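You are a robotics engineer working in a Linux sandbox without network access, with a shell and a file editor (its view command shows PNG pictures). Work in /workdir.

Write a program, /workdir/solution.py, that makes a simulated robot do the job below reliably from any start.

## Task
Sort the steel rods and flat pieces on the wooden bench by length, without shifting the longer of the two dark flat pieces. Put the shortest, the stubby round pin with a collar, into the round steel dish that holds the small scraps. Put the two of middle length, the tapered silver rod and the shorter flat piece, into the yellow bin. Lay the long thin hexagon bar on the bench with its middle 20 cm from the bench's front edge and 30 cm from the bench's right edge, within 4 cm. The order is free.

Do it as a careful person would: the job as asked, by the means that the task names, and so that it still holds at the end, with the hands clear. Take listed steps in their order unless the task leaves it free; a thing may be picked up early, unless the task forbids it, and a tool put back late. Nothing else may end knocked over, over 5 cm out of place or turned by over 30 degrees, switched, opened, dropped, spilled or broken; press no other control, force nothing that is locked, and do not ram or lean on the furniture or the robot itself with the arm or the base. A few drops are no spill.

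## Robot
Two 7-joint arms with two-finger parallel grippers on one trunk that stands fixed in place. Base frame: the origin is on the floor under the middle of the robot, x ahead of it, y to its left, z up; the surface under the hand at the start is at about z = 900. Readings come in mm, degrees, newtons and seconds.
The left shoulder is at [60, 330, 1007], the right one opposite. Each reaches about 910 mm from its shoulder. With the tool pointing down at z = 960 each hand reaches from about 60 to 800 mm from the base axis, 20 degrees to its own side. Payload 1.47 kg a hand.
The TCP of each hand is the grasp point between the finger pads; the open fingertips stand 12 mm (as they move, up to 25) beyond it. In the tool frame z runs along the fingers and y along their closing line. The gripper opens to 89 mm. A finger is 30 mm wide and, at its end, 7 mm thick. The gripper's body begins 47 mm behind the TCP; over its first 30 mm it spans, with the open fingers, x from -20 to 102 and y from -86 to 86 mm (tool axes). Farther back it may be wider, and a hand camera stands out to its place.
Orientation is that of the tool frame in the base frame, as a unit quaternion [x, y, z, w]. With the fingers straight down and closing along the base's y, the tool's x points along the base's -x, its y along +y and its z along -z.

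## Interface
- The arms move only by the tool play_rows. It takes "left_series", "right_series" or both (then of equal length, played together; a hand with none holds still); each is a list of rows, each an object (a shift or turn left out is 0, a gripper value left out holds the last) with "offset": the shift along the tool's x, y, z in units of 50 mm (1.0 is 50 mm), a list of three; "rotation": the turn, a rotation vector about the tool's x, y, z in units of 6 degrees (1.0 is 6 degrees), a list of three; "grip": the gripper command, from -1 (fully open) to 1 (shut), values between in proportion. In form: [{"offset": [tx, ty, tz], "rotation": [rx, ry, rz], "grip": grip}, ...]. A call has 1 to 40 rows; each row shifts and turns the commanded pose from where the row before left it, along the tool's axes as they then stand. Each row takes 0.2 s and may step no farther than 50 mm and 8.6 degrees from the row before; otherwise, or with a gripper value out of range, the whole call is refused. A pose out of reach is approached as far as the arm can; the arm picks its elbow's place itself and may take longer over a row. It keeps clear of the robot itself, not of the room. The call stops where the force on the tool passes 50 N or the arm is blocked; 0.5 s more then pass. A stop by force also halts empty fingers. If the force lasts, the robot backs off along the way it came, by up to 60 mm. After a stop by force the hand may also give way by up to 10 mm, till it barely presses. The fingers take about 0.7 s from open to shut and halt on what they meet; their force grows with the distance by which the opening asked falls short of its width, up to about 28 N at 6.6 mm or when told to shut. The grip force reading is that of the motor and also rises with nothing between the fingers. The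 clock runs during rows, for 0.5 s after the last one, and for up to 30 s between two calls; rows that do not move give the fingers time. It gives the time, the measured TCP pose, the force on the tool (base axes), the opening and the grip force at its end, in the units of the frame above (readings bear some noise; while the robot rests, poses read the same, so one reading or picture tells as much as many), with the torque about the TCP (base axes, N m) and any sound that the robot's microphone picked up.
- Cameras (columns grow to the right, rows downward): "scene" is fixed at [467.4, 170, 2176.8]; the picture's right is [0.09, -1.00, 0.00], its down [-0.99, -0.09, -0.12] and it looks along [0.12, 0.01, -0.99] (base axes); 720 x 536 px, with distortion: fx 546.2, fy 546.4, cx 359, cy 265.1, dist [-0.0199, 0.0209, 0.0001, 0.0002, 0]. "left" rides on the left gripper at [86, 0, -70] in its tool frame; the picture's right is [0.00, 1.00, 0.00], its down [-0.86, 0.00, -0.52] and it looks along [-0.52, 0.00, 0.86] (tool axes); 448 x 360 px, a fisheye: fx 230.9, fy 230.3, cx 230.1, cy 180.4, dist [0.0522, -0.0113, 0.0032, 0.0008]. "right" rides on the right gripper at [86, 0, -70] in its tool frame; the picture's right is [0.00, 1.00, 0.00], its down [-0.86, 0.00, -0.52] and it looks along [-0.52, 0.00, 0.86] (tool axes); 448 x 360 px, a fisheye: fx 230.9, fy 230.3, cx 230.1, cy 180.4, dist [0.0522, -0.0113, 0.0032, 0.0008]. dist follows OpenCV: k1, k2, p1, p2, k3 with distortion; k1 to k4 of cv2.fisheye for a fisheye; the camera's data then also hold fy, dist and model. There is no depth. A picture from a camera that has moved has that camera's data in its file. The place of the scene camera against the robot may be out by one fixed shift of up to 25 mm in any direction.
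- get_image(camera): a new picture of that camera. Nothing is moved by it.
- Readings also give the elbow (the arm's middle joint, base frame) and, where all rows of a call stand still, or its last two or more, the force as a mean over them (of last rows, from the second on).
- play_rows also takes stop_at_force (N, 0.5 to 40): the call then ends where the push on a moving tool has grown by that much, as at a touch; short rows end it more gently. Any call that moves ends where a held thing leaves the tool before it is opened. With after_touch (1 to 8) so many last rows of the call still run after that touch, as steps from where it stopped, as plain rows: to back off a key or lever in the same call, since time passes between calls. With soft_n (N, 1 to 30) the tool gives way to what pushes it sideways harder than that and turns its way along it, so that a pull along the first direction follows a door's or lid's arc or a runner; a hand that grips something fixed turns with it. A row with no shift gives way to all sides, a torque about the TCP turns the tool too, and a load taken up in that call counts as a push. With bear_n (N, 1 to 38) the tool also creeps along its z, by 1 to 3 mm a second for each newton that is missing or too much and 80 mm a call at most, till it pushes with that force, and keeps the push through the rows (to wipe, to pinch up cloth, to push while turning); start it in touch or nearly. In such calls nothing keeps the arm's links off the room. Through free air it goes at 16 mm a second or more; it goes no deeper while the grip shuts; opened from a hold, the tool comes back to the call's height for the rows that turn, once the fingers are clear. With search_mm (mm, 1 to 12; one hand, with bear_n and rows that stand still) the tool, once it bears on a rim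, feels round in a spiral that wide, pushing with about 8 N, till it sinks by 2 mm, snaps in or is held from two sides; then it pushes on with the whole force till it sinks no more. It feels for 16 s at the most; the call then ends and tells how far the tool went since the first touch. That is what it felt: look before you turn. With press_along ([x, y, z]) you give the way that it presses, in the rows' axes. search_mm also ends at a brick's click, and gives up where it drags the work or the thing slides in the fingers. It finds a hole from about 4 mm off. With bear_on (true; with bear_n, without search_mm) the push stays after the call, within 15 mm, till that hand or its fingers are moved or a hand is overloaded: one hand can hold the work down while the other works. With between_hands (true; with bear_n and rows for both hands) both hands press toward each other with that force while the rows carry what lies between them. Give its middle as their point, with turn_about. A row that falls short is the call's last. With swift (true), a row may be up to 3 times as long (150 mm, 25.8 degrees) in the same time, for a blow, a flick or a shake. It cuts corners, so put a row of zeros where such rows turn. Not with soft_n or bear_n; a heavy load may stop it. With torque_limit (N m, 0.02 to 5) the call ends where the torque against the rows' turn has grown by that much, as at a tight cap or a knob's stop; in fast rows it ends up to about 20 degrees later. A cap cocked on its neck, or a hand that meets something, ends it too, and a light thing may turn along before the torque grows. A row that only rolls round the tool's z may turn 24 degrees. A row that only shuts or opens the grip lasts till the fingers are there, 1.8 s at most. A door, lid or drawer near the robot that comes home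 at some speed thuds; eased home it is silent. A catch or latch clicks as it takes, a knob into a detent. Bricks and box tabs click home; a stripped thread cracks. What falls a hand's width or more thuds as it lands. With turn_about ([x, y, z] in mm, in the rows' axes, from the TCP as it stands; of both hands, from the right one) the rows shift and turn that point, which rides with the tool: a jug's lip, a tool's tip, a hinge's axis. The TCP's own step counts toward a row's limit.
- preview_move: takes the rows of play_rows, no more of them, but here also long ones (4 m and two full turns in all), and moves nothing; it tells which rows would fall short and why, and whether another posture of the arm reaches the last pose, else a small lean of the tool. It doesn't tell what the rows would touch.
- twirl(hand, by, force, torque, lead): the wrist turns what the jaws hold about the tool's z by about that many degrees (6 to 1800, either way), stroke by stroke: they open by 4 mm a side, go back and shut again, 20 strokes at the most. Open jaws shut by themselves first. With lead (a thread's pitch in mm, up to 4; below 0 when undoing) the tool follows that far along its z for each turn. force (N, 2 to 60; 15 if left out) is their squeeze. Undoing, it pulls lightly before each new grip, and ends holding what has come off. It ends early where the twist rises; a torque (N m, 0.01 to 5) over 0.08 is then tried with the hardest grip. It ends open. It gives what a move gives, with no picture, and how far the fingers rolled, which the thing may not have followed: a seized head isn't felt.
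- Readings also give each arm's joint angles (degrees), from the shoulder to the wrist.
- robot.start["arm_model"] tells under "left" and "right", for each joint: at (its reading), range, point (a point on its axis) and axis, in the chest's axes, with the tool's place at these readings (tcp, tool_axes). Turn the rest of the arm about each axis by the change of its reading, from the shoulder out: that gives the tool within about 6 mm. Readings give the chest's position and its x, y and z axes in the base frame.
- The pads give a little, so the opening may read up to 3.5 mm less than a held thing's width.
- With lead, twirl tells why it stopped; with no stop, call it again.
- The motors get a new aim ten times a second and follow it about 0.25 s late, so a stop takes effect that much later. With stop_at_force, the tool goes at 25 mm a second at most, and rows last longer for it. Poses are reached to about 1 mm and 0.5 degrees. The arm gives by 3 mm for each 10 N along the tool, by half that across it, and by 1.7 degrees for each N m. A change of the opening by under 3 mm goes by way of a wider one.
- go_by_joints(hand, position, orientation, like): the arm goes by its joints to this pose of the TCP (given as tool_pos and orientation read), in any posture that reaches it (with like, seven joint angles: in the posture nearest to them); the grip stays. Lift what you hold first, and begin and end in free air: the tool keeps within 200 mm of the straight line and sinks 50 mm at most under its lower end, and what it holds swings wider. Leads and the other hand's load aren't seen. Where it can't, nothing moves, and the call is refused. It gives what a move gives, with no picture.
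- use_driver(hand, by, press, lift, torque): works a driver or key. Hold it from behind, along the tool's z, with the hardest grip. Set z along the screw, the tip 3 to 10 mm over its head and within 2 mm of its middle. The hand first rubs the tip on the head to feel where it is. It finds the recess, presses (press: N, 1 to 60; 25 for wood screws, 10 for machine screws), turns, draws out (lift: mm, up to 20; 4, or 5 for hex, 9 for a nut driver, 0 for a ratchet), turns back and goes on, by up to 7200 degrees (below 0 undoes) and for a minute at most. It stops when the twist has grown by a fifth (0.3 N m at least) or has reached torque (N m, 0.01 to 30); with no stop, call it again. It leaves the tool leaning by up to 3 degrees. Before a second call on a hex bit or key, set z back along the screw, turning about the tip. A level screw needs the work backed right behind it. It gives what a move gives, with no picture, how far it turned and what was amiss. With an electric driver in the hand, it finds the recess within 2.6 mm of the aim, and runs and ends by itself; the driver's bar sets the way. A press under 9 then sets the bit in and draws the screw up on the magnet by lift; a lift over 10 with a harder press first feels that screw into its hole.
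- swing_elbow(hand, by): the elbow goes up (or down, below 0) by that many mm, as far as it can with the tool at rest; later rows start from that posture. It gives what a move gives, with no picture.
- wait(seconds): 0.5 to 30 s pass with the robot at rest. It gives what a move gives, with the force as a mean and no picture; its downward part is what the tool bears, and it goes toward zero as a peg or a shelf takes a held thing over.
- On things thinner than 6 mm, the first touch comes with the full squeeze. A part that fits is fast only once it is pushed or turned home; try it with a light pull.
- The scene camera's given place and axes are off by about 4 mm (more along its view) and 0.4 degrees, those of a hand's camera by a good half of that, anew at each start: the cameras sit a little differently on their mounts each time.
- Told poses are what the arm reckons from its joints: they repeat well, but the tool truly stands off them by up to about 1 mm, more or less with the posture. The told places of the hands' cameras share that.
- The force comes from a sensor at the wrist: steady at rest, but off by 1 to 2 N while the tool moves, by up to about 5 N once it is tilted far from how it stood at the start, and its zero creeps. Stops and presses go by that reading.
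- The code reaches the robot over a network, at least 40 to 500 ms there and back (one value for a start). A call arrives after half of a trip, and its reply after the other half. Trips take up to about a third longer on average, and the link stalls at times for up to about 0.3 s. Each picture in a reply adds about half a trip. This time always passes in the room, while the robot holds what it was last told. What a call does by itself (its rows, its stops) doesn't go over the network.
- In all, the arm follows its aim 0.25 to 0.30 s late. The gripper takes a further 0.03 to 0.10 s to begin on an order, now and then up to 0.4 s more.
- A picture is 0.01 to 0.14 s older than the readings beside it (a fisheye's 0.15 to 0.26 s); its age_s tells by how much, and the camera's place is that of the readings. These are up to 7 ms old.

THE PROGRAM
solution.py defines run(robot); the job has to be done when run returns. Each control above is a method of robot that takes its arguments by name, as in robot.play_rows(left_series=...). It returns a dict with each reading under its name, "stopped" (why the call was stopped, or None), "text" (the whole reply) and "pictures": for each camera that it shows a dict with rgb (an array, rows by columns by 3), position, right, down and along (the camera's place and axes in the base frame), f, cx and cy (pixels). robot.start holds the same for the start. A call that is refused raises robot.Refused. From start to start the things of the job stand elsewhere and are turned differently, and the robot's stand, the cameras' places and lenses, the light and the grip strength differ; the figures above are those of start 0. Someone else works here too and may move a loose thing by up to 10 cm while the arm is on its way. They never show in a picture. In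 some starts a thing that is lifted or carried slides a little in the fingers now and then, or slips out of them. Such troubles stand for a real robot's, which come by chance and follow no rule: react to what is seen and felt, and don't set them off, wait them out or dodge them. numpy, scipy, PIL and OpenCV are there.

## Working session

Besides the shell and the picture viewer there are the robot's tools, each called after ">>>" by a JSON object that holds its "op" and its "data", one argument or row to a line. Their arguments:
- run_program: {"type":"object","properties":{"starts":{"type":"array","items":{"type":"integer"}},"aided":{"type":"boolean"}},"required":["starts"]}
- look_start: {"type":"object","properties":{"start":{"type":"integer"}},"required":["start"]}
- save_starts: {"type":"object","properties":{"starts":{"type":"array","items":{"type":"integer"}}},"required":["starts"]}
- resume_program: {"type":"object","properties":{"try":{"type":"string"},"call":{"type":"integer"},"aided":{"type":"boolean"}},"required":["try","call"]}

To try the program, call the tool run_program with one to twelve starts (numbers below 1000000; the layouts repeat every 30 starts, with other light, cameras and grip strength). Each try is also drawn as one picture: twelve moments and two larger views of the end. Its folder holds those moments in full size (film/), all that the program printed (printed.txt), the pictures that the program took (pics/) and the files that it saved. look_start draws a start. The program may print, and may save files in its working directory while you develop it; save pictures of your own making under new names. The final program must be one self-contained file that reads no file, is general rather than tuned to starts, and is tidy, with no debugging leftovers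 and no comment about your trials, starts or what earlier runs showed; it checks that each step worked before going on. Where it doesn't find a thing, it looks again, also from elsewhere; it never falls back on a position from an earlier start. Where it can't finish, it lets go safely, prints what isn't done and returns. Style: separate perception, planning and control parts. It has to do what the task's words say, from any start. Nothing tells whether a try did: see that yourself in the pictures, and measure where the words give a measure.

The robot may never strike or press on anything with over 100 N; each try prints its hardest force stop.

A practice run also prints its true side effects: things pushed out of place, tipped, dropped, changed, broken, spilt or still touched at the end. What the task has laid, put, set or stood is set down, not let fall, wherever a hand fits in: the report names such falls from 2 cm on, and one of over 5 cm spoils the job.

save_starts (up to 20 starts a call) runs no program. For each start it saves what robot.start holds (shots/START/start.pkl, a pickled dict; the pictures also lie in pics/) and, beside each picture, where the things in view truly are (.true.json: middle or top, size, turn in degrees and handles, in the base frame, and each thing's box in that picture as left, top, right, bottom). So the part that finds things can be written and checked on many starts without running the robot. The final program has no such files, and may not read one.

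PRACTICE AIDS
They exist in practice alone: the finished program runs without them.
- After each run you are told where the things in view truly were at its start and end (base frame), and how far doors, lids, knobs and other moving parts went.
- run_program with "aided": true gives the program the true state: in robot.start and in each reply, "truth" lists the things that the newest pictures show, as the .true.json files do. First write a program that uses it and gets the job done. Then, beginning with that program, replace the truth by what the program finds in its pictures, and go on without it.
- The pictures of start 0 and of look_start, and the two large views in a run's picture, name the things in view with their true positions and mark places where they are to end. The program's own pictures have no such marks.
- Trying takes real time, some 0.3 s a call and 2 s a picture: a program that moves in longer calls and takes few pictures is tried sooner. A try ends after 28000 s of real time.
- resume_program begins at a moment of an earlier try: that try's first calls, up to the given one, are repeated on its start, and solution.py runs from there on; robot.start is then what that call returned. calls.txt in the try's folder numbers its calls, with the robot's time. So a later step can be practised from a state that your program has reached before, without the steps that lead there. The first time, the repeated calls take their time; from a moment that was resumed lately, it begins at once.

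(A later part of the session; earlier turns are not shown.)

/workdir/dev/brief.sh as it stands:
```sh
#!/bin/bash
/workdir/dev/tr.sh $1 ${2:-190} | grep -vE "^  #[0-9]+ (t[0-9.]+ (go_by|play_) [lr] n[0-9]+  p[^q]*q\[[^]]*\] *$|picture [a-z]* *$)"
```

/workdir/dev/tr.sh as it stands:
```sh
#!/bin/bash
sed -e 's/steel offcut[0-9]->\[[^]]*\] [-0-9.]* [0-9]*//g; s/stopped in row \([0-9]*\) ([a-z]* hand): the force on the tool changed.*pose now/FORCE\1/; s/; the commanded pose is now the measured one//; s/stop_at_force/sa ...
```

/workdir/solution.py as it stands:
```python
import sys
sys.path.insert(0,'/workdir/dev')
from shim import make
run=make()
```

>>> {"op": "run_program", "data": {
  "starts": [30,31,32,33,34,35],
  "aided": true
}}

```text
start 30: the program ran to its end; ended at 669 s after 317 calls; force stops 0; side effects: none; picture: runs/015_start30/film.png
truly, at the start (base frame, mm): locating pin middle [565.0, 280.0, 955.0], turned 102.0 degrees; scrap dish middle [866.0, 313.0, 921.0], turned -173.0 degrees; drift pin middle [320.0, 375.0, 914.0], turned 87.0 degrees; offcut bin middle [561.0, 608.0, 962.0], turned 148.0 degrees; sawn flat bar middle [553.0, 109.0, 912.0], turned -90.0 degrees; hexagon bar middle [501.0, -133.0, 910.0], turned -158.0 degrees; fitting bench top top [625.0, 80.0, 900.0], turned -90.0 degrees; flat bar middle [520.0, 140.0, 904.0], turned -180.0 degrees
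truly, at the end (base frame, mm): locating pin middle [864.0, 314.0, 934.0], turned 88.0 degrees; scrap dish middle [866.0, 313.0, 921.0], turned -173.0 degrees; drift pin middle [564.0, 607.0, 928.0], turned 57.0 degrees; offcut bin middle [562.0, 607.0, 962.0], turned 147.0 degrees; sawn flat bar middle [563.0, 606.0, 909.0], turned 58.0 degrees; hexagon bar middle [499.0, -245.0, 910.0], turned -143.0 degrees; fitting bench top top [625.0, 80.0, 900.0], turned -90.0 degrees; flat bar middle [520.0, 140.0, 904.0], turned -180.0 degrees; vice jaw middle [305.0, 820.0, 970.0], slid to -0.0 (shut 0.0, open 80.0); vice screw bar middle [230.0, 820.0, 946.0], turned to -0.0 degrees (shut 0.0, open 200.0)
truly, parts that move: vice jaw slides from 0 (shut) to 80 (open) mm: -0 at the start, -0 to -0 on the way, -0 at the end; vice screw bar turns from 0 (shut) to 200 (open) degrees: -0 at the start, -0 to -0 on the way, -0 at the end
PLAN collared pin left final 2.61 tilt 40
Looking again: the collared pin has slipped from the fingers.
PLAN collared pin left final 2.88 tilt 38
PLAN shorter flat piece left final 4.15 tilt 0
Looking again: the shorter flat piece has slipped from the fingers.
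PLAN shorter flat piece left final 4.02 tilt 0
PLAN tapered rod left final 1.75 tilt 7
Looking again: the tapered rod has slipped from the fingers.
PLAN tapered rod left final 1.75 tilt 7
PLAN hexagon bar right final 0.0 tilt 0
Done: the collared pin is at its goal.
Done: the shorter flat piece is at its goal.
Done: the tapered rod is at its goal.
Done: the hexagon bar is at its goal.

start 31: the program ran to its end; ended at 385 s after 190 calls; force stops 0; side effects: none; picture: runs/015_start31/film.png
truly, at the start (base frame, mm): locating pin middle [384.0, 316.0, 955.0], turned -65.0 degrees; scrap dish middle [731.0, 265.0, 921.0], turned -93.0 degrees; drift pin middle [599.0, 321.0, 914.0], turned 100.0 degrees; offcut bin middle [402.0, 509.0, 962.0], turned -123.0 degrees; sawn flat bar middle [503.0, 109.0, 912.0], turned -90.0 degrees; hexagon bar middle [470.0, -40.0, 910.0], turned 180.0 degrees; fitting bench top top [575.0, 80.0, 900.0], turned -90.0 degrees; flat bar middle [470.0, 140.0, 904.0], turned 180.0 degrees; lid middle [750.0, 40.0, 1019.0], turned 180.0 degrees
truly, at the end (base frame, mm): locating pin middle [729.0, 264.0, 969.0], turned -115.0 degrees; scrap dish middle [731.0, 265.0, 921.0], turned -93.0 degrees; drift pin middle [411.0, 514.0, 928.0], turned 146.0 degrees; offcut bin middle [407.0, 512.0, 962.0], turned -123.0 degrees; sawn flat bar middle [409.0, 514.0, 909.0], turned 147.0 degrees; hexagon bar middle [450.0, -250.0, 910.0], turned -135.0 degrees; fitting bench top top [575.0, 80.0, 900.0], turned -90.0 degrees; flat bar middle [470.0, 140.0, 904.0], turned 180.0 degrees; vice jaw middle [255.0, 820.0, 970.0], slid to -0.0 (shut 0.0, open 80.0); vice screw bar middle [180.0, 820.0, 946.0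], turned to -0.0 degrees (shut 0.0, open 200.0)
truly, parts that move: vice jaw slides from 0 (shut) to 80 (open) mm: -0 at the start, -0 to -0 on the way, -0 at the end; vice screw bar turns from 0 (shut) to 200 (open) degrees: -0 at the start, -0 to -0 on the way, -0 at the end
PLAN collared pin left final 1.98 tilt 40
PLAN shorter flat piece left final 4.36 tilt 0
PLAN tapered rod left final 1.81 tilt 7
PLAN hexagon bar right final 0.0 tilt 0
Done: the collared pin is at its goal.
Done: the shorter flat piece is at its goal.
Done: the tapered rod is at its goal.
Done: the hexagon bar is at its goal.

start 32: the program ran to its end; ended at 360 s after 161 calls; force stops 0; side effects: none; picture: runs/015_start32/film.png
truly, at the start (base frame, mm): locating pin middle [727.0, 138.0, 955.0], turned 7.0 degrees; scrap dish middle [910.0, 146.0, 921.0], turned 163.0 degrees; drift pin middle [550.0, 70.0, 914.0], turned -90.0 degrees; offcut bin middle [569.0, 362.0, 962.0], turned 3.0 degrees; sawn flat bar middle [653.0, 9.0, 912.0], turned -90.0 degrees; hexagon bar middle [620.0, -140.0, 910.0], turned -180.0 degrees; fitting bench top top [725.0, -20.0, 900.0], turned -90.0 degrees; flat bar middle [620.0, 40.0, 904.0], turned -180.0 degrees
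truly, at the end (base frame, mm): locating pin middle [910.0, 146.0, 969.0], turned -2.0 degrees; scrap dish middle [910.0, 146.0, 921.0], turned 163.0 degrees; drift pin middle [577.0, 361.0, 928.0], turned -87.0 degrees; offcut bin middle [574.0, 367.0, 962.0], turned 2.0 degrees; sawn flat bar middle [577.0, 368.0, 909.0], turned -88.0 degrees; hexagon bar middle [596.0, -349.0, 910.0], turned -135.0 degrees; fitting bench top top [725.0, -20.0, 900.0], turned -90.0 degrees; flat bar middle [620.0, 40.0, 904.0], turned -180.0 degrees; vice screw bar middle [330.0, 720.0, 946.0], turned to -0.0 degrees (shut 0.0, open 200.0); vice jaw middle [405.0, 720.0, 970.0], slid to -0.0 (shut 0.0, open 80.0)
truly, parts that move: vice screw bar turns from 0 (shut) to 200 (open) degrees: -0 at the start, -0 to -0 on the way, -0 at the end; vice jaw slides from 0 (shut) to 80 (open) mm: -0 at the start, -0 to -0 on the way, -0 at the end
PLAN collared pin left final 2.43 tilt 45
PLAN shorter flat piece left final 4.61 tilt 7
PLAN tapered rod left final 1.65 tilt 0
PLAN hexagon bar right final 0.0 tilt 0
Done: the collared pin is at its goal.
Done: the shorter flat piece is at its goal.
Done: the tapered rod is at its goal.
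Done: the hexagon bar is at its goal.

start 33: the program ran to its end; ended at 379 s after 196 calls; force stops 0; side effects: none; picture: runs/015_start33/film.png
truly, at the start (base frame, mm): locating pin middle [549.0, 25.0, 955.0], turned -20.0 degrees; scrap dish middle [684.0, 210.0, 921.0], turned 81.0 degrees; drift pin middle [246.0, 254.0, 914.0], turned -71.0 degrees; offcut bin middle [343.0, 510.0, 962.0], turned 83.0 degrees; sawn flat bar middle [403.0, 59.0, 912.0], turned -90.0 degrees; hexagon bar middle [370.0, -90.0, 910.0], turned 180.0 degrees; fitting bench top top [475.0, 30.0, 900.0], turned -90.0 degrees; flat bar middle [370.0, 90.0, 904.0], turned 180.0 degrees; lid middle [650.0, -10.0, 1019.0], turned 180.0 degrees
truly, at the end (base frame, mm): locating pin middle [683.0, 209.0, 969.0], turned -35.0 degrees; scrap dish middle [684.0, 210.0, 921.0], turned 81.0 degrees; drift pin middle [345.0, 510.0, 928.0], turned -7.0 degrees; offcut bin middle [343.0, 510.0, 962.0], turned 83.0 degrees; sawn flat bar middle [345.0, 511.0, 909.0], turned -7.0 degrees; hexagon bar middle [351.0, -299.0, 910.0], turned -135.0 degrees; fitting bench top top [475.0, 30.0, 900.0], turned -90.0 degrees; flat bar middle [370.0, 90.0, 904.0], turned 180.0 degrees; vice jaw middle [155.0, 770.0, 970.0], slid to -0.0 (shut 0.0, open 80.0)
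truly, parts that move: vice jaw slides from 0 (shut) to 80 (open) mm: -0 at the start, -0 to -0 on the way, -0 at the end; vice screw bar turns from 0 (shut) to 200 (open) degrees: -0 at the start, -0 to -0 on the way, -0 at the end
PLAN collared pin right final 2.01 tilt 40
PLAN shorter flat piece left final 4.28 tilt 0
PLAN tapered rod left final 2.05 tilt 14
PLAN hexagon bar right final 0.0 tilt 0
Done: the collared pin is at its goal.
Done: the shorter flat piece is at its goal.
Done: the tapered rod is at its goal.
Done: the hexagon bar is at its goal.

start 34: the program ran to its end; ended at 666 s after 342 calls; force stops 0; side effects: none; picture: runs/015_start34/film.png
truly, at the start (base frame, mm): locating pin middle [565.0, 284.0, 955.0], turned 94.0 degrees; scrap dish middle [830.0, 121.0, 921.0], turned 87.0 degrees; drift pin middle [420.0, 183.0, 914.0], turned -115.0 degrees; offcut bin middle [561.0, 430.0, 962.0], turned 73.0 degrees; sawn flat bar middle [603.0, 9.0, 912.0], turned -90.0 degrees; hexagon bar middle [570.0, -140.0, 910.0], turned 180.0 degrees; fitting bench top top [675.0, -20.0, 900.0], turned -90.0 degrees; flat bar middle [570.0, 40.0, 904.0], turned 180.0 degrees
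truly, at the end (base frame, mm): locating pin middle [826.0, 123.0, 969.0], turned 66.0 degrees; scrap dish middle [830.0, 121.0, 921.0], turned 87.0 degrees; drift pin middle [564.0, 431.0, 928.0], turned -17.0 degrees; offcut bin middle [562.0, 431.0, 962.0], turned 73.0 degrees; sawn flat bar middle [563.0, 432.0, 909.0], turned -17.0 degrees; hexagon bar middle [546.0, -347.0, 910.0], turned 135.0 degrees; fitting bench top top [675.0, -20.0, 900.0], turned -90.0 degrees; flat bar middle [570.0, 40.0, 904.0], turned 180.0 degrees; vice jaw middle [355.0, 720.0, 970.0], slid to -0.0 (shut 0.0, open 80.0); vice screw bar middle [280.0, 720.0, 946.0], turned to -0.0 degrees (shut 0.0, open 200.0)
truly, parts that move: vice jaw slides from 0 (shut) to 80 (open) mm: -0 at the start, -0 to -0 on the way, -0 at the end; vice screw bar turns from 0 (shut) to 200 (open) degrees: -0 at the start, -0 to -0 on the way, -0 at the end
PLAN collared pin left final 1.35 tilt 40
Looking again: the collared pin is not seen as it was set down.
PLAN shorter flat piece left final 4.27 tilt 0
Looking again: the shorter flat piece was not met as planned.
PLAN shorter flat piece left final 4.6 tilt 7
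PLAN tapered rod left final 1.75 tilt 7
Looking again: the tapered rod has slipped from the fingers.
PLAN tapered rod left final 1.75 tilt 7
PLAN hexagon bar right final 0.0 tilt 0
Done: the collared pin is at its goal.
Done: the shorter flat piece is at its goal.
Done: the tapered rod is at its goal.
Done: the hexagon bar is at its goal.

start 35: the program ran to its end; ended at 477 s after 271 calls; force stops 0; side effects: none; picture: runs/015_start35/film.png
truly, at the start (base frame, mm): locating pin middle [574.0, 293.0, 955.0], turned 157.0 degrees; scrap dish middle [784.0, 180.0, 921.0], turned -112.0 degrees; drift pin middle [298.0, 237.0, 914.0], turned -58.0 degrees; offcut bin middle [448.0, 494.0, 962.0], turned -77.0 degrees; sawn flat bar middle [503.0, 59.0, 912.0], turned -90.0 degrees; hexagon bar middle [470.0, -90.0, 910.0], turned -180.0 degrees; fitting bench top top [575.0, 30.0, 900.0], turned -90.0 degrees; flat bar middle [470.0, 90.0, 904.0], turned -180.0 degrees
truly, at the end (base frame, mm): locating pin middle [784.0, 179.0, 969.0], turned 175.0 degrees; scrap dish middle [784.0, 180.0, 921.0], turned -112.0 degrees; drift pin middle [450.0, 494.0, 928.0], turned 13.0 degrees; offcut bin middle [449.0, 494.0, 962.0], turned -77.0 degrees; sawn flat bar middle [450.0, 493.0, 909.0], turned 13.0 degrees; hexagon bar middle [447.0, -300.0, 910.0], turned 135.0 degrees; fitting bench top top [575.0, 30.0, 900.0], turned -90.0 degrees; flat bar middle [470.0, 90.0, 904.0], turned -180.0 degrees; vice jaw middle [255.0, 770.0, 970.0], slid to -0.0 (shut 0.0, open 80.0); vice screw bar middle [180.0, 770.0, 946.0], turned to -0.0 degrees (shut 0.0, open 200.0)
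truly, parts that move: vice jaw slides from 0 (shut) to 80 (open) mm: -0 at the start, -0 to -0 on the way, -0 at the end; vice screw bar turns from 0 (shut) to 200 (open) degrees: -0 at the start, -0 to -0 on the way, -0 at the end
PLAN collared pin left final 2.4 tilt 40
PLAN shorter flat piece left final 4.91 tilt 14
Looking again: the shorter flat piece was not met as planned.
PLAN shorter flat piece left final 5.8 tilt 14
Looking again: the shorter flat piece was not met as planned.
PLAN hexagon bar right final 0.0 tilt 0
PLAN shorter flat piece left final 6.06 tilt 22
PLAN tapered rod left final 1.65 tilt 0
Done: the collared pin is at its goal.
Done: the shorter flat piece is at its goal.
Done: the tapered rod is at its goal.
Done: the hexagon bar is at its goal.
```

```bash
cd /workdir; for r in 015_start34 015_start35; do echo == $r; dev/brief.sh $r 210 | grep -E -B5 -A1 "not met|not seen as" | cut -c1-210; done; echo; dev/brief.sh 015_start30 200 | grep -A24 "final 2.88" | cut -c1-200
```

```text
== 015_start34
  #110 t201.9 play_ l n26 {'saf': 2.5} p[818.1, 124.8, 976.3] w23.7 F[-0.1, -0.7, -3] q[10 40  7 76 -8 25  4] FORCE9 li locating pin->[831, 121, 971] 66.0 5
  #111 t203.2 wait l n0  p[818.1, 124.8, 976.4] w23.7 F[0, -0.7, -3] q[10 40  7 76 -8 25  4] 
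    touch 7.4
  #112 t204.6 play_ l n1  p[818.1, 124.9, 976.4] w27.2 F[0, -0.9, -0.2] q[10 40  7 76 -8 25  4]  locating pin->[826, 123, 969] 66.0 0
    [7] confirm 0.2s False collare [830. 121. 976.] 12/0 s0.39 err[ 4.1 -1.5  7.3]
Looking again: the collared pin is not seen as it was set down.
    [8] survey 18.2s 11 views; MISSING []
--
        collare [826. 123. 969.] 132/0 s0.59 err[-0.3  0.4  0. ]
PLAN shorter flat piece left final 4.27 tilt 0
    [9] confirm 0.2s True shorter [605.  10. 912.] 90/4 s0.77 err[1.7 0.6 0.1]
  #154 t287.9 play_ l n14 {'saf': 4.0} p[605, -3.1, 926.4] w43.5 F[-0.1, -0.2, 0.2] q[ 31  36   1  74   0  70 -58] 
    [10] confirm 0.1s False shorter [605.  10. 912.] 90/4 s0.69 err[1.7 0.6 0.1]
Looking again: the shorter flat piece was not met as planned.
    [11] survey 21.8s 11 views; MISSING []
== 015_start35
    touch 1.0
    [7] confirm 0.2s True collare [786. 179. 969.] -155/1 s0.54 err[2.3 0.2 1. ]
PLAN shorter flat piece left final 4.91 tilt 14
    [8] confirm 0.2s True shorter [506.  57. 914.] 90/4 s0.86 err[ 2.7 -1.6  1.6]
  #84 t148.5 play_ l n14 {'saf': 4.0} p[505.6, 49.4, 943.2] w56.4 F[0.3, -0.2, 1.4] q[ 20   8   8 114  14  52 -70] FORCE13 l sawn flat bar->[472, 61, 912] -88.0 4
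Looking again: the shorter flat piece was not met as planned.
    [9] survey 15.9s 11 views; MISSING []
--
        collare [783. 180. 969.] -155/1 s0.52 err[-0.6  0.6  1. ]
PLAN shorter flat piece left final 5.8 tilt 14
    [10] confirm 0.2s True shorter [475.  59. 912.] 92/5 s0.79 err[ 3.1 -2.4 -0.6]
  #128 t226.2 play_ l n14 {'saf': 4.0} p[475, 49.9, 928.3] w43.6 F[0.3, 0, 0.4] q[ 25   4   5 122  16  48 -68] 
    [11] confirm 0.1s False shorter [475.  59. 912.] 92/5 s0.71 err[ 3.1 -2.4 -0.6]
Looking again: the shorter flat piece was not met as planned.
    [12] survey 18.9s 11 views; MISSING []

PLAN collared pin left final 2.88 tilt 38
    [5] confirm 0.2s True collare [576. 277. 920.] 20/92 s0.67 err[-0.6  1.1 -0.1]
  #92 t191.3 play_ l n14 {'saf': 4.0} p[571.6, 275.6, 932.1] w50.7 F[-0.1, 0.1, 0.4] q[  5  -3   2 138 -58  19  78] 
    [6] confirm 0.2s True collare [576. 276. 920.] 19/92 s0.57 err[-0.   0.6 -0.3]
  #95 t195.8 play_ l n6  p[572, 275.2, 972.5] w23.5 F[0.3, 0.1, -4.5] q[  7  -8   2 137 -47  23  67]  locating pin->[576, 277, 960] 109.0 90
    [7] in_hand 0.4s [-46.2   0.  -22.5] was [-46.2   0.  -22.5] collare [576. 277. 960.] 20/92 s0.57 err[-0.2  0.1  0.9]
    weight 4.90 lever [-12.2   2. ] expected [4.5 1.6]
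  #97 t198.9 play_ l n5  p[658.2, 290.8, 1001.8] w23.5 F[0.4, 0.2, -4.3] q[  6   4  -2 120 -24  23  35]  locating pin->[662, 291, 988] 100.0 93
  #98 t201.7 play_ l n5  p[746.5, 318.3, 1024.6] w23.5 F[0.1, 0.1, -4.5] q[ -3  17   4 102  -3  23   2]  locating pin->[750, 318, 1011] 89.0 90
  #99 t203.8 play_ l n2  p[746.3, 317.7, 990.3] w23.5 F[0.2, 0.1, -4.6] q[ -3  20   4 104  -4  18   3]  locating pin->[750, 318, 976] 89.0 88
    [8] in_hand 0.4s [-46.2   0.  -22.5] was [-46.2   0.  -22.5] collare [751. 318. 978.] -1/92 s0.69 err[-0.5  0.1  1.7]
    [9] in_place 0.0s True scrap d [865. 314. 921.] 0/0 s0.77 err[-1.4  1.3  0. ]
  #102 t213.2 play_ l n27 {'saf': 4.0} p[860.6, 314.7, 967.5] w23.5 F[-0.1, -0.4, -3.8] q[-1 45  4 68 -4 29  2]  locating pin->[865, 315, 954] 89.0 88
  #103 t217.2 play_ l n29 {'saf': 2.5} p[860.1, 314.3, 949.2] w23.5 F[0.2, 0.2, -4.5] q[-1 46  3 70 -4 27  2] FORCE15 l locating pin->[864, 314, 936] 89.0 90
  #104 t218.6 wait l n0  p[860.5, 314.3, 950.2] w23.5 F[0, 0.4, -4.6] q[-1 46  3 70 -4 27  2] 
    touch 3.5
  #108 t223.4 wait l n0  p[860.4, 314.3, 948.5] w23.5 F[1.3, 0.6, 1.6] q[-1 46  3 70 -4 26  2] 
    [10] confirm 0.2s True collare [863. 315. 934.] -1/92 s0.59 err[-0.7  1.9  0.2]
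PLAN shorter flat piece left final 4.15 tilt 0
    [11] confirm 0.2s True shorter [554. 111. 914.] 90/5 s0.85 err[0.6 2.  1.8]
  #118 t245.0 play_ l n14 {'saf': 4.0} p[553.6, 97.9, 927.8] w56.4 F[0.3, 0, 0.2] q[ 25  16   0 103   0  61 -65] 
    [12] confirm 0.1s True shorter [553. 112. 915.] 90/5 s0.82 err[0.3 2.5 3. ]
  #121 t249.4 play_ l n6  p[553.2, 98.4, 967.4] w29.9 F[0.5, 0, -5.1] q[ 25  14   0  99   0  67 -65]  sawn flat bar->[553, 110, 952] -90.0 4
    [13] in_hand 0.1s [-12.9   0.   13.5] was [-12.9   0.   13.5] shorter [553. 111. 954.] 90/5 s0.90 err[0.2 1.3 1.9]
    weight 4.90 lever [16.3 10.2] expected [-0.  12.9]
```

View /workdir/runs/015_start30/film.png

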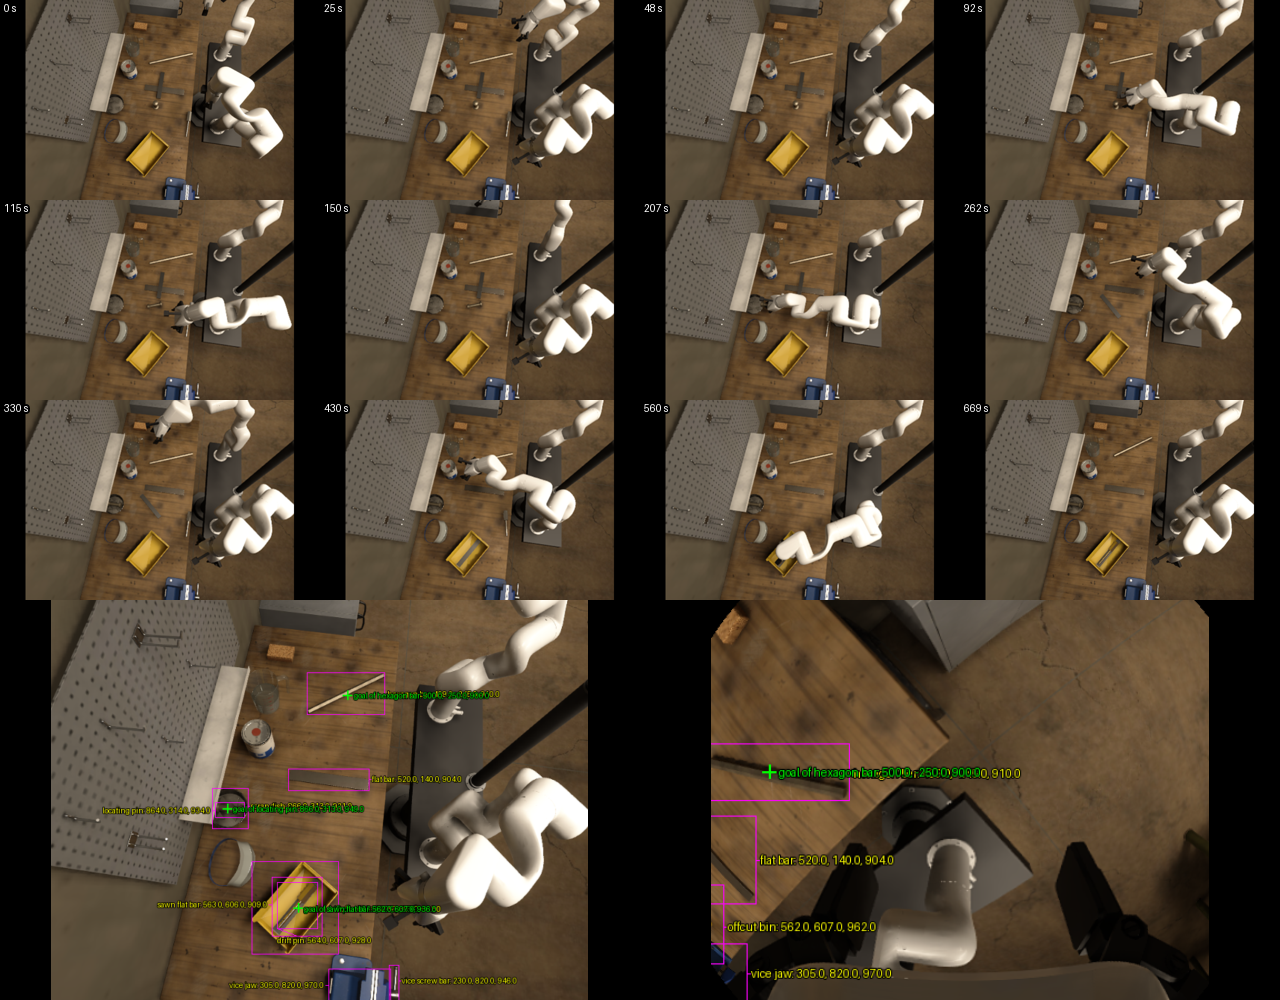

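```bash
cd /workdir; ls; wc -l src/*; cat dev/build.sh; ls runs
```

```text
dev
pics
runs
shots
solution.py
src
start0
v
  242 src/p0_model.py
  500 src/p1_perception.py
  471 src/p2_plan.py
  122 src/p3_control.py
  314 src/p4_job.py
 1649 total
#!/bin/bash
cd /workdir
python - <<'PY'
parts=[open(f'src/{p}.py').read().strip('\n') for p in ('p0_model','p1_perception','p2_plan','p3_control','p4_job')]
open('solution.py','w').write('\n\n\n'.join(parts)+'\n')
PY
python -c "import ast;ast.parse(open('/workdir/solution.py').read())"; wc solution.py
003_start12
004_start2
005_start2
006_start0
007_start1
007_start2
007_start3
007_start4
007_start5
007_start6
008_start1
008_start10
008_start11
008_start12
008_start13
008_start14
008_start8
008_start9
009_start11
010_start4
011_start2
012_start15
012_start7
013_start16
013_start17
013_start18
013_start19
013_start20
013_start21
013_start22
013_start23
013_start24
013_start25
013_start26
013_start27
014_start10
014_start19
014_start25
014_start27
015_start30
015_start31
015_start32
015_start33
015_start34
015_start35
```

```bash
cd /workdir; cat src/p0_model.py
```

```text
"""Sort the steel pieces on the bench by length.

The collared pin is stood in the scrap dish, the tapered rod and the shorter flat
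piece are laid in the yellow bin, and the hexagon bar is laid at its measured place.

Parts: geometry and shapes, perception, planning, control, the job.
Units are millimetres, degrees and newtons; poses are 4 x 4 matrices in the base frame.
"""
from collections import Counter, namedtuple
from itertools import product

import cv2
import numpy as np
from scipy import ndimage
from scipy.spatial import ConvexHull
from scipy.spatial.transform import Rotation

# ======================================================================================
# Geometry and shapes
# ======================================================================================

X, Y, Z = np.eye(3)
BENCH_Z = 900.0
BENCH_DEPTH, BENCH_LENGTH = 650.0, 1500.0
BAR_FROM_FRONT, BAR_FROM_RIGHT, BAR_TOLERANCE = 200.0, 300.0, 40.0
BIN_FLOOR, BIN_RIM, BIN_INNER_END = 4.0, 125.0, 112.0
DISH_FLOOR, DISH_RIM = 14.0, 42.0

PIN, ROD, SHORT_FLAT, HEX_BAR = "collared pin", "tapered rod", "shorter flat piece", "hexagon bar"
LONG_FLAT, BIN, DISH = "longer flat piece", "yellow bin", "scrap dish"


def shift(vector):
    pose = np.eye(4)
    pose[:3, 3] = vector
    return pose


def turn(axis, degrees):
    pose = np.eye(4)
    pose[:3, :3] = Rotation.from_rotvec(np.radians(degrees) * np.asarray(axis)).as_matrix()
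    return pose


def inverse(pose):
    return np.linalg.inv(pose)


def carry(pose, points):
    """Points of a local frame, in the frame that the pose (or stack of poses) is given in."""
    return points @ np.swapaxes(pose[..., :3, :3], -1, -2) + pose[..., None, :3, 3]


def local(pose, points):
    """Points of the outer frame, in the pose's own frame."""
    return (points - pose[:3, 3]) @ pose[:3, :3]


def unit(vectors):
    return vectors / np.maximum(np.linalg.norm(vectors, axis=-1, keepdims=True), 1e-9)


def bearing(vector):
    return np.degrees(np.arctan2(vector[..., 1], vector[..., 0]))


def wrapped(degrees):
    return (degrees + 180.0) % 360.0 - 180.0


def apart(a, b):
    """Distance and angle between two poses."""
    angle = Rotation.from_matrix(a[:3, :3].T @ b[:3, :3]).magnitude()
    return np.linalg.norm(a[:3, 3] - b[:3, 3]), np.degrees(angle)


def between(a, b, share):
    pose = a.copy()
    step = Rotation.from_matrix(a[:3, :3].T @ b[:3, :3]).as_rotvec()
    pose[:3, :3] = a[:3, :3] @ Rotation.from_rotvec(share * step).as_matrix()
    pose[:3, 3] += share * (b[:3, 3] - a[:3, 3])
    return pose


def line(a, b, count):
    return np.array([between(a, b, share) for share in np.linspace(0, 1, count)])


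def tool_pose(position, heading, tilt=0.0):
    """Fingers down, camera toward the heading; a tilt swings the fingers toward it."""
    return shift(position) @ turn(Z, heading) @ turn(Y, -tilt) @ turn(X, 180)


class Shape:
    """A solid made of blocks (x0, x1, y0, y1, z0, z1) and rings round z (r0, r1, z0, z1)."""

    def __init__(self, blocks=(), rings=()):
        self.blocks = np.array(blocks, float).reshape(-1, 3, 2)
        self.rings = np.array(rings, float).reshape(-1, 2, 2)
        hulls = list(self.blocks) + [[(-r, r), (-r, r), z] for (_, r), z in self.rings]
        self.low, self.high = np.min(hulls, axis=(0, 2)), np.max(hulls, axis=(0, 2))

    def distance(self, points):
        """Signed distance of points given in the shape's own frame."""
        polar = np.stack([np.hypot(points[:, 0], points[:, 1]), points[:, 2]], axis=1)
        nearest = np.full(len(points), np.inf)
        for parts, where in ((self.blocks, points), (self.rings, polar)):
            for part in parts:
                gap = np.maximum(part[:, 0] - where, where - part[:, 1])
                outside = np.linalg.norm(np.maximum(gap, 0), axis=1)
                nearest = np.minimum(nearest, outside + np.minimum(gap.max(axis=1), 0))
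        return nearest

    def skin(self, spacing=16.0):
        """Points along the edges of all parts."""
        points = []
        for (x0, x1), ys, zs in self.blocks:
            points += product(np.linspace(x0, x1, int((x1 - x0) / spacing) + 2), ys, zs)
        for (_, r), (z0, z1) in self.rings:
            heights = np.linspace(z0, z1, int((z1 - z0) / spacing) + 2)
            for z, angle in product(heights, np.radians(np.arange(0, 360, 45))):
                points.append((r * np.cos(angle), r * np.sin(angle), z))
        return np.array(points)


# Bars have their origin in the middle and x along them, the rod's x points to its tip.
# Pin, dish and bin have their origin under the middle, the bin's x points to its open front.
SHAPES = {
    PIN: Shape(rings=[(0, 22, 0, 8), (0, 12.5, 8, 88), (0, 18, 88, 108)]),
    ROD: Shape([(-90, -20, -16, 16, -14, 14), (-20, 90, -6, 6, -6, 6)]),
    SHORT_FLAT: Shape([(-110, 110, -15, 15, -5, 5)]),
    LONG_FLAT: Shape([(-150, 150, -22.5, 22.5, -4, 4)]),
    HEX_BAR: Shape([(-180, 180, -11, 11, -9.5, 9.5)]),
    DISH: Shape(rings=[(62, 75, 0, DISH_RIM)]),
    BIN: Shape([(-117, 115, 71, 75, 0, BIN_RIM), (-117, 115, -75, -71, 0, BIN_RIM),
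                (-117, -BIN_INNER_END, -75, 75, 0, BIN_RIM), (BIN_INNER_END, 117, -75, 75, 0, 72),
                (BIN_INNER_END, 115, 60, 75, 0, BIN_RIM), (BIN_INNER_END, 115, -75, -60, 0, BIN_RIM)]),
}
PIN_LYING = shift(20 * Z) @ turn(Y, 92) @ shift(-55 * Z)
# Wall, shelf and peg hooks, from the front right corner of the bench top.
FIXTURES = Shape([(BENCH_DEPTH, 800, -500, 2000, -100, 1200), (520, 700, 420, 970, 250, 274),
                  (515, 700, -100, 1600, 370, 1200)])

# Grip width, how far the fingers reach under the middle of the lying piece, weight, centre of mass.
Piece = namedtuple("Piece", "width depth weight centre")
PIECES = {
    PIN: Piece(25.0, 16.0, 4.6, 55.0 * Z),
    SHORT_FLAT: Piece(30.0, 10.0, 5.2, 0.0 * X),
    ROD: Piece(32.0, 11.0, 5.5, -42.0 * X),
    HEX_BAR: Piece(22.0, 9.0, 10.3, 0.0 * X),
}

FULL_OPENING = 88.8
CAMERA_MOUNT = np.array([86.0, 0.0, -70.0])
FINGERS, LINKAGE, BODY, LINKS, LOAD = range(5)


def upright(pose):
    return pose[2, 2] > 0.8


def centre_of(name, pose):
    return carry(pose, PIECES[name].centre[None])[0]


def long_axis(name, pose):
    return pose[:3, 2 if name == PIN else 0].copy()


def fingertip(opening):
    """How far the fingertips stand beyond the TCP; they ride on 55 mm links."""
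    return np.sqrt(55.0 ** 2 - (opening / 2 - 8.9) ** 2) - 30.0


def hand_spheres(opening):
    """The gripper as rows of x, y, z, radius and group, in the tool frame."""
    tip, pad = fingertip(opening), opening / 2
    root = np.array([pad + 8, tip - 46])
    knuckle = np.array([46.5 + 0.41 * opening, -38 - 0.2 * opening - 0.0018 * opening ** 2])
    half = [(x, pad + 3.5, tip - z, 3.5, FINGERS) for x, z in product((-11.5, -4, 4, 11.5), (3.5, 9))]
    half += [(x, pad + 6, tip - z, 6, FINGERS) for x, z in product((-10, 0, 10), (17, 26, 35))]
    half += [(x, *(root + share * (knuckle - root)), 8 - 2 * share, LINKAGE)
             for x, share in product((-5, 5), (0, 0.33, 0.67, 1))]
    half += [(0, knuckle[0] - 10, knuckle[1] - 13, 8, LINKAGE)]
    half += [(x, y, -57, 10, LINKAGE) for x, y in product((-17, 17), (8, 25, 42))]
    half += [(0, 26, -75, 27, LINKAGE), (0, 18, -105, 34, LINKAGE), (0, 16, -135, 38, BODY)]
    middle = [(-44, 0, -98, 21, BODY), (-44, 0, -112, 21, BODY), (94, 0, -84, 20, BODY),
              (70, 0, -102, 8, BODY), (52, 0, -115, 8, BODY),
              (0, 0, -175, 50, BODY), (0, 0, -215, 45, BODY), (0, 0, -255, 48, BODY)]
    return np.array(half + [(x, -y, *rest) for x, y, *rest in half] + middle, float)


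class Layout:
    """What is known of the bench: its corner, the things on it and any other clutter."""

    def __init__(self):
        self.corner = None      # front right corner of the bench top
        self.poses = {}
        self.clutter = None     # (origin, cell size, grid of distances)

    def distance(self, points, without=(), horizon=70.0):
        """Distance of points from everything but the bench top, up to the horizon."""
        flat = points.reshape(-1, 3)
        nearest = np.full(len(flat), horizon)
        solids = [(SHAPES[name], pose) for name, pose in self.poses.items() if name not in without]
        if self.corner is not None:
            solids.append((FIXTURES, shift(self.corner)))
        for shape, pose in solids:
            own = local(pose, flat)
            near = np.all((own > shape.low - horizon) & (own < shape.high + horizon), axis=1)
            nearest[near] = np.minimum(nearest[near], shape.distance(own[near]))
        if self.clutter is not None:
            origin, cell, grid = self.clutter
            where = ((flat - origin) / cell).T
            nearest = np.minimum(nearest, ndimage.map_coordinates(grid, where, order=1, cval=horizon))
        return nearest.reshape(points.shape[:-1])

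    def bar_place(self):
        return self.corner + (BAR_FROM_FRONT, BAR_FROM_RIGHT, 0.0)

    def container(self, point):
        """The bin or the dish, if a point lies well within its walls."""
        if BIN in self.poses and np.all(np.abs(local(self.poses[BIN], point)) < (BIN_INNER_END, 71, BIN_RIM)):
            return BIN
        if DISH in self.poses and np.linalg.norm(local(self.poses[DISH], point)[:2]) < 50:
            return DISH
        return None

    def ground(self, point):
        """Height of the bench top or the container's floor under a point."""
        return BENCH_Z + {BIN: BIN_FLOOR, DISH: DISH_FLOOR, None: 0.0}[self.container(point)]

    def inside(self, name, container):
        return name in self.poses and self.container(centre_of(name, self.poses[name])) == container

    def sorted(self, name):
        if name == HEX_BAR:
            return name in self.poses and np.linalg.norm(
                self.poses[name][:2, 3] - self.bar_place()[:2]) < BAR_TOLERANCE / 2
        return self.inside(name, DISH if name == PIN else BIN)
```

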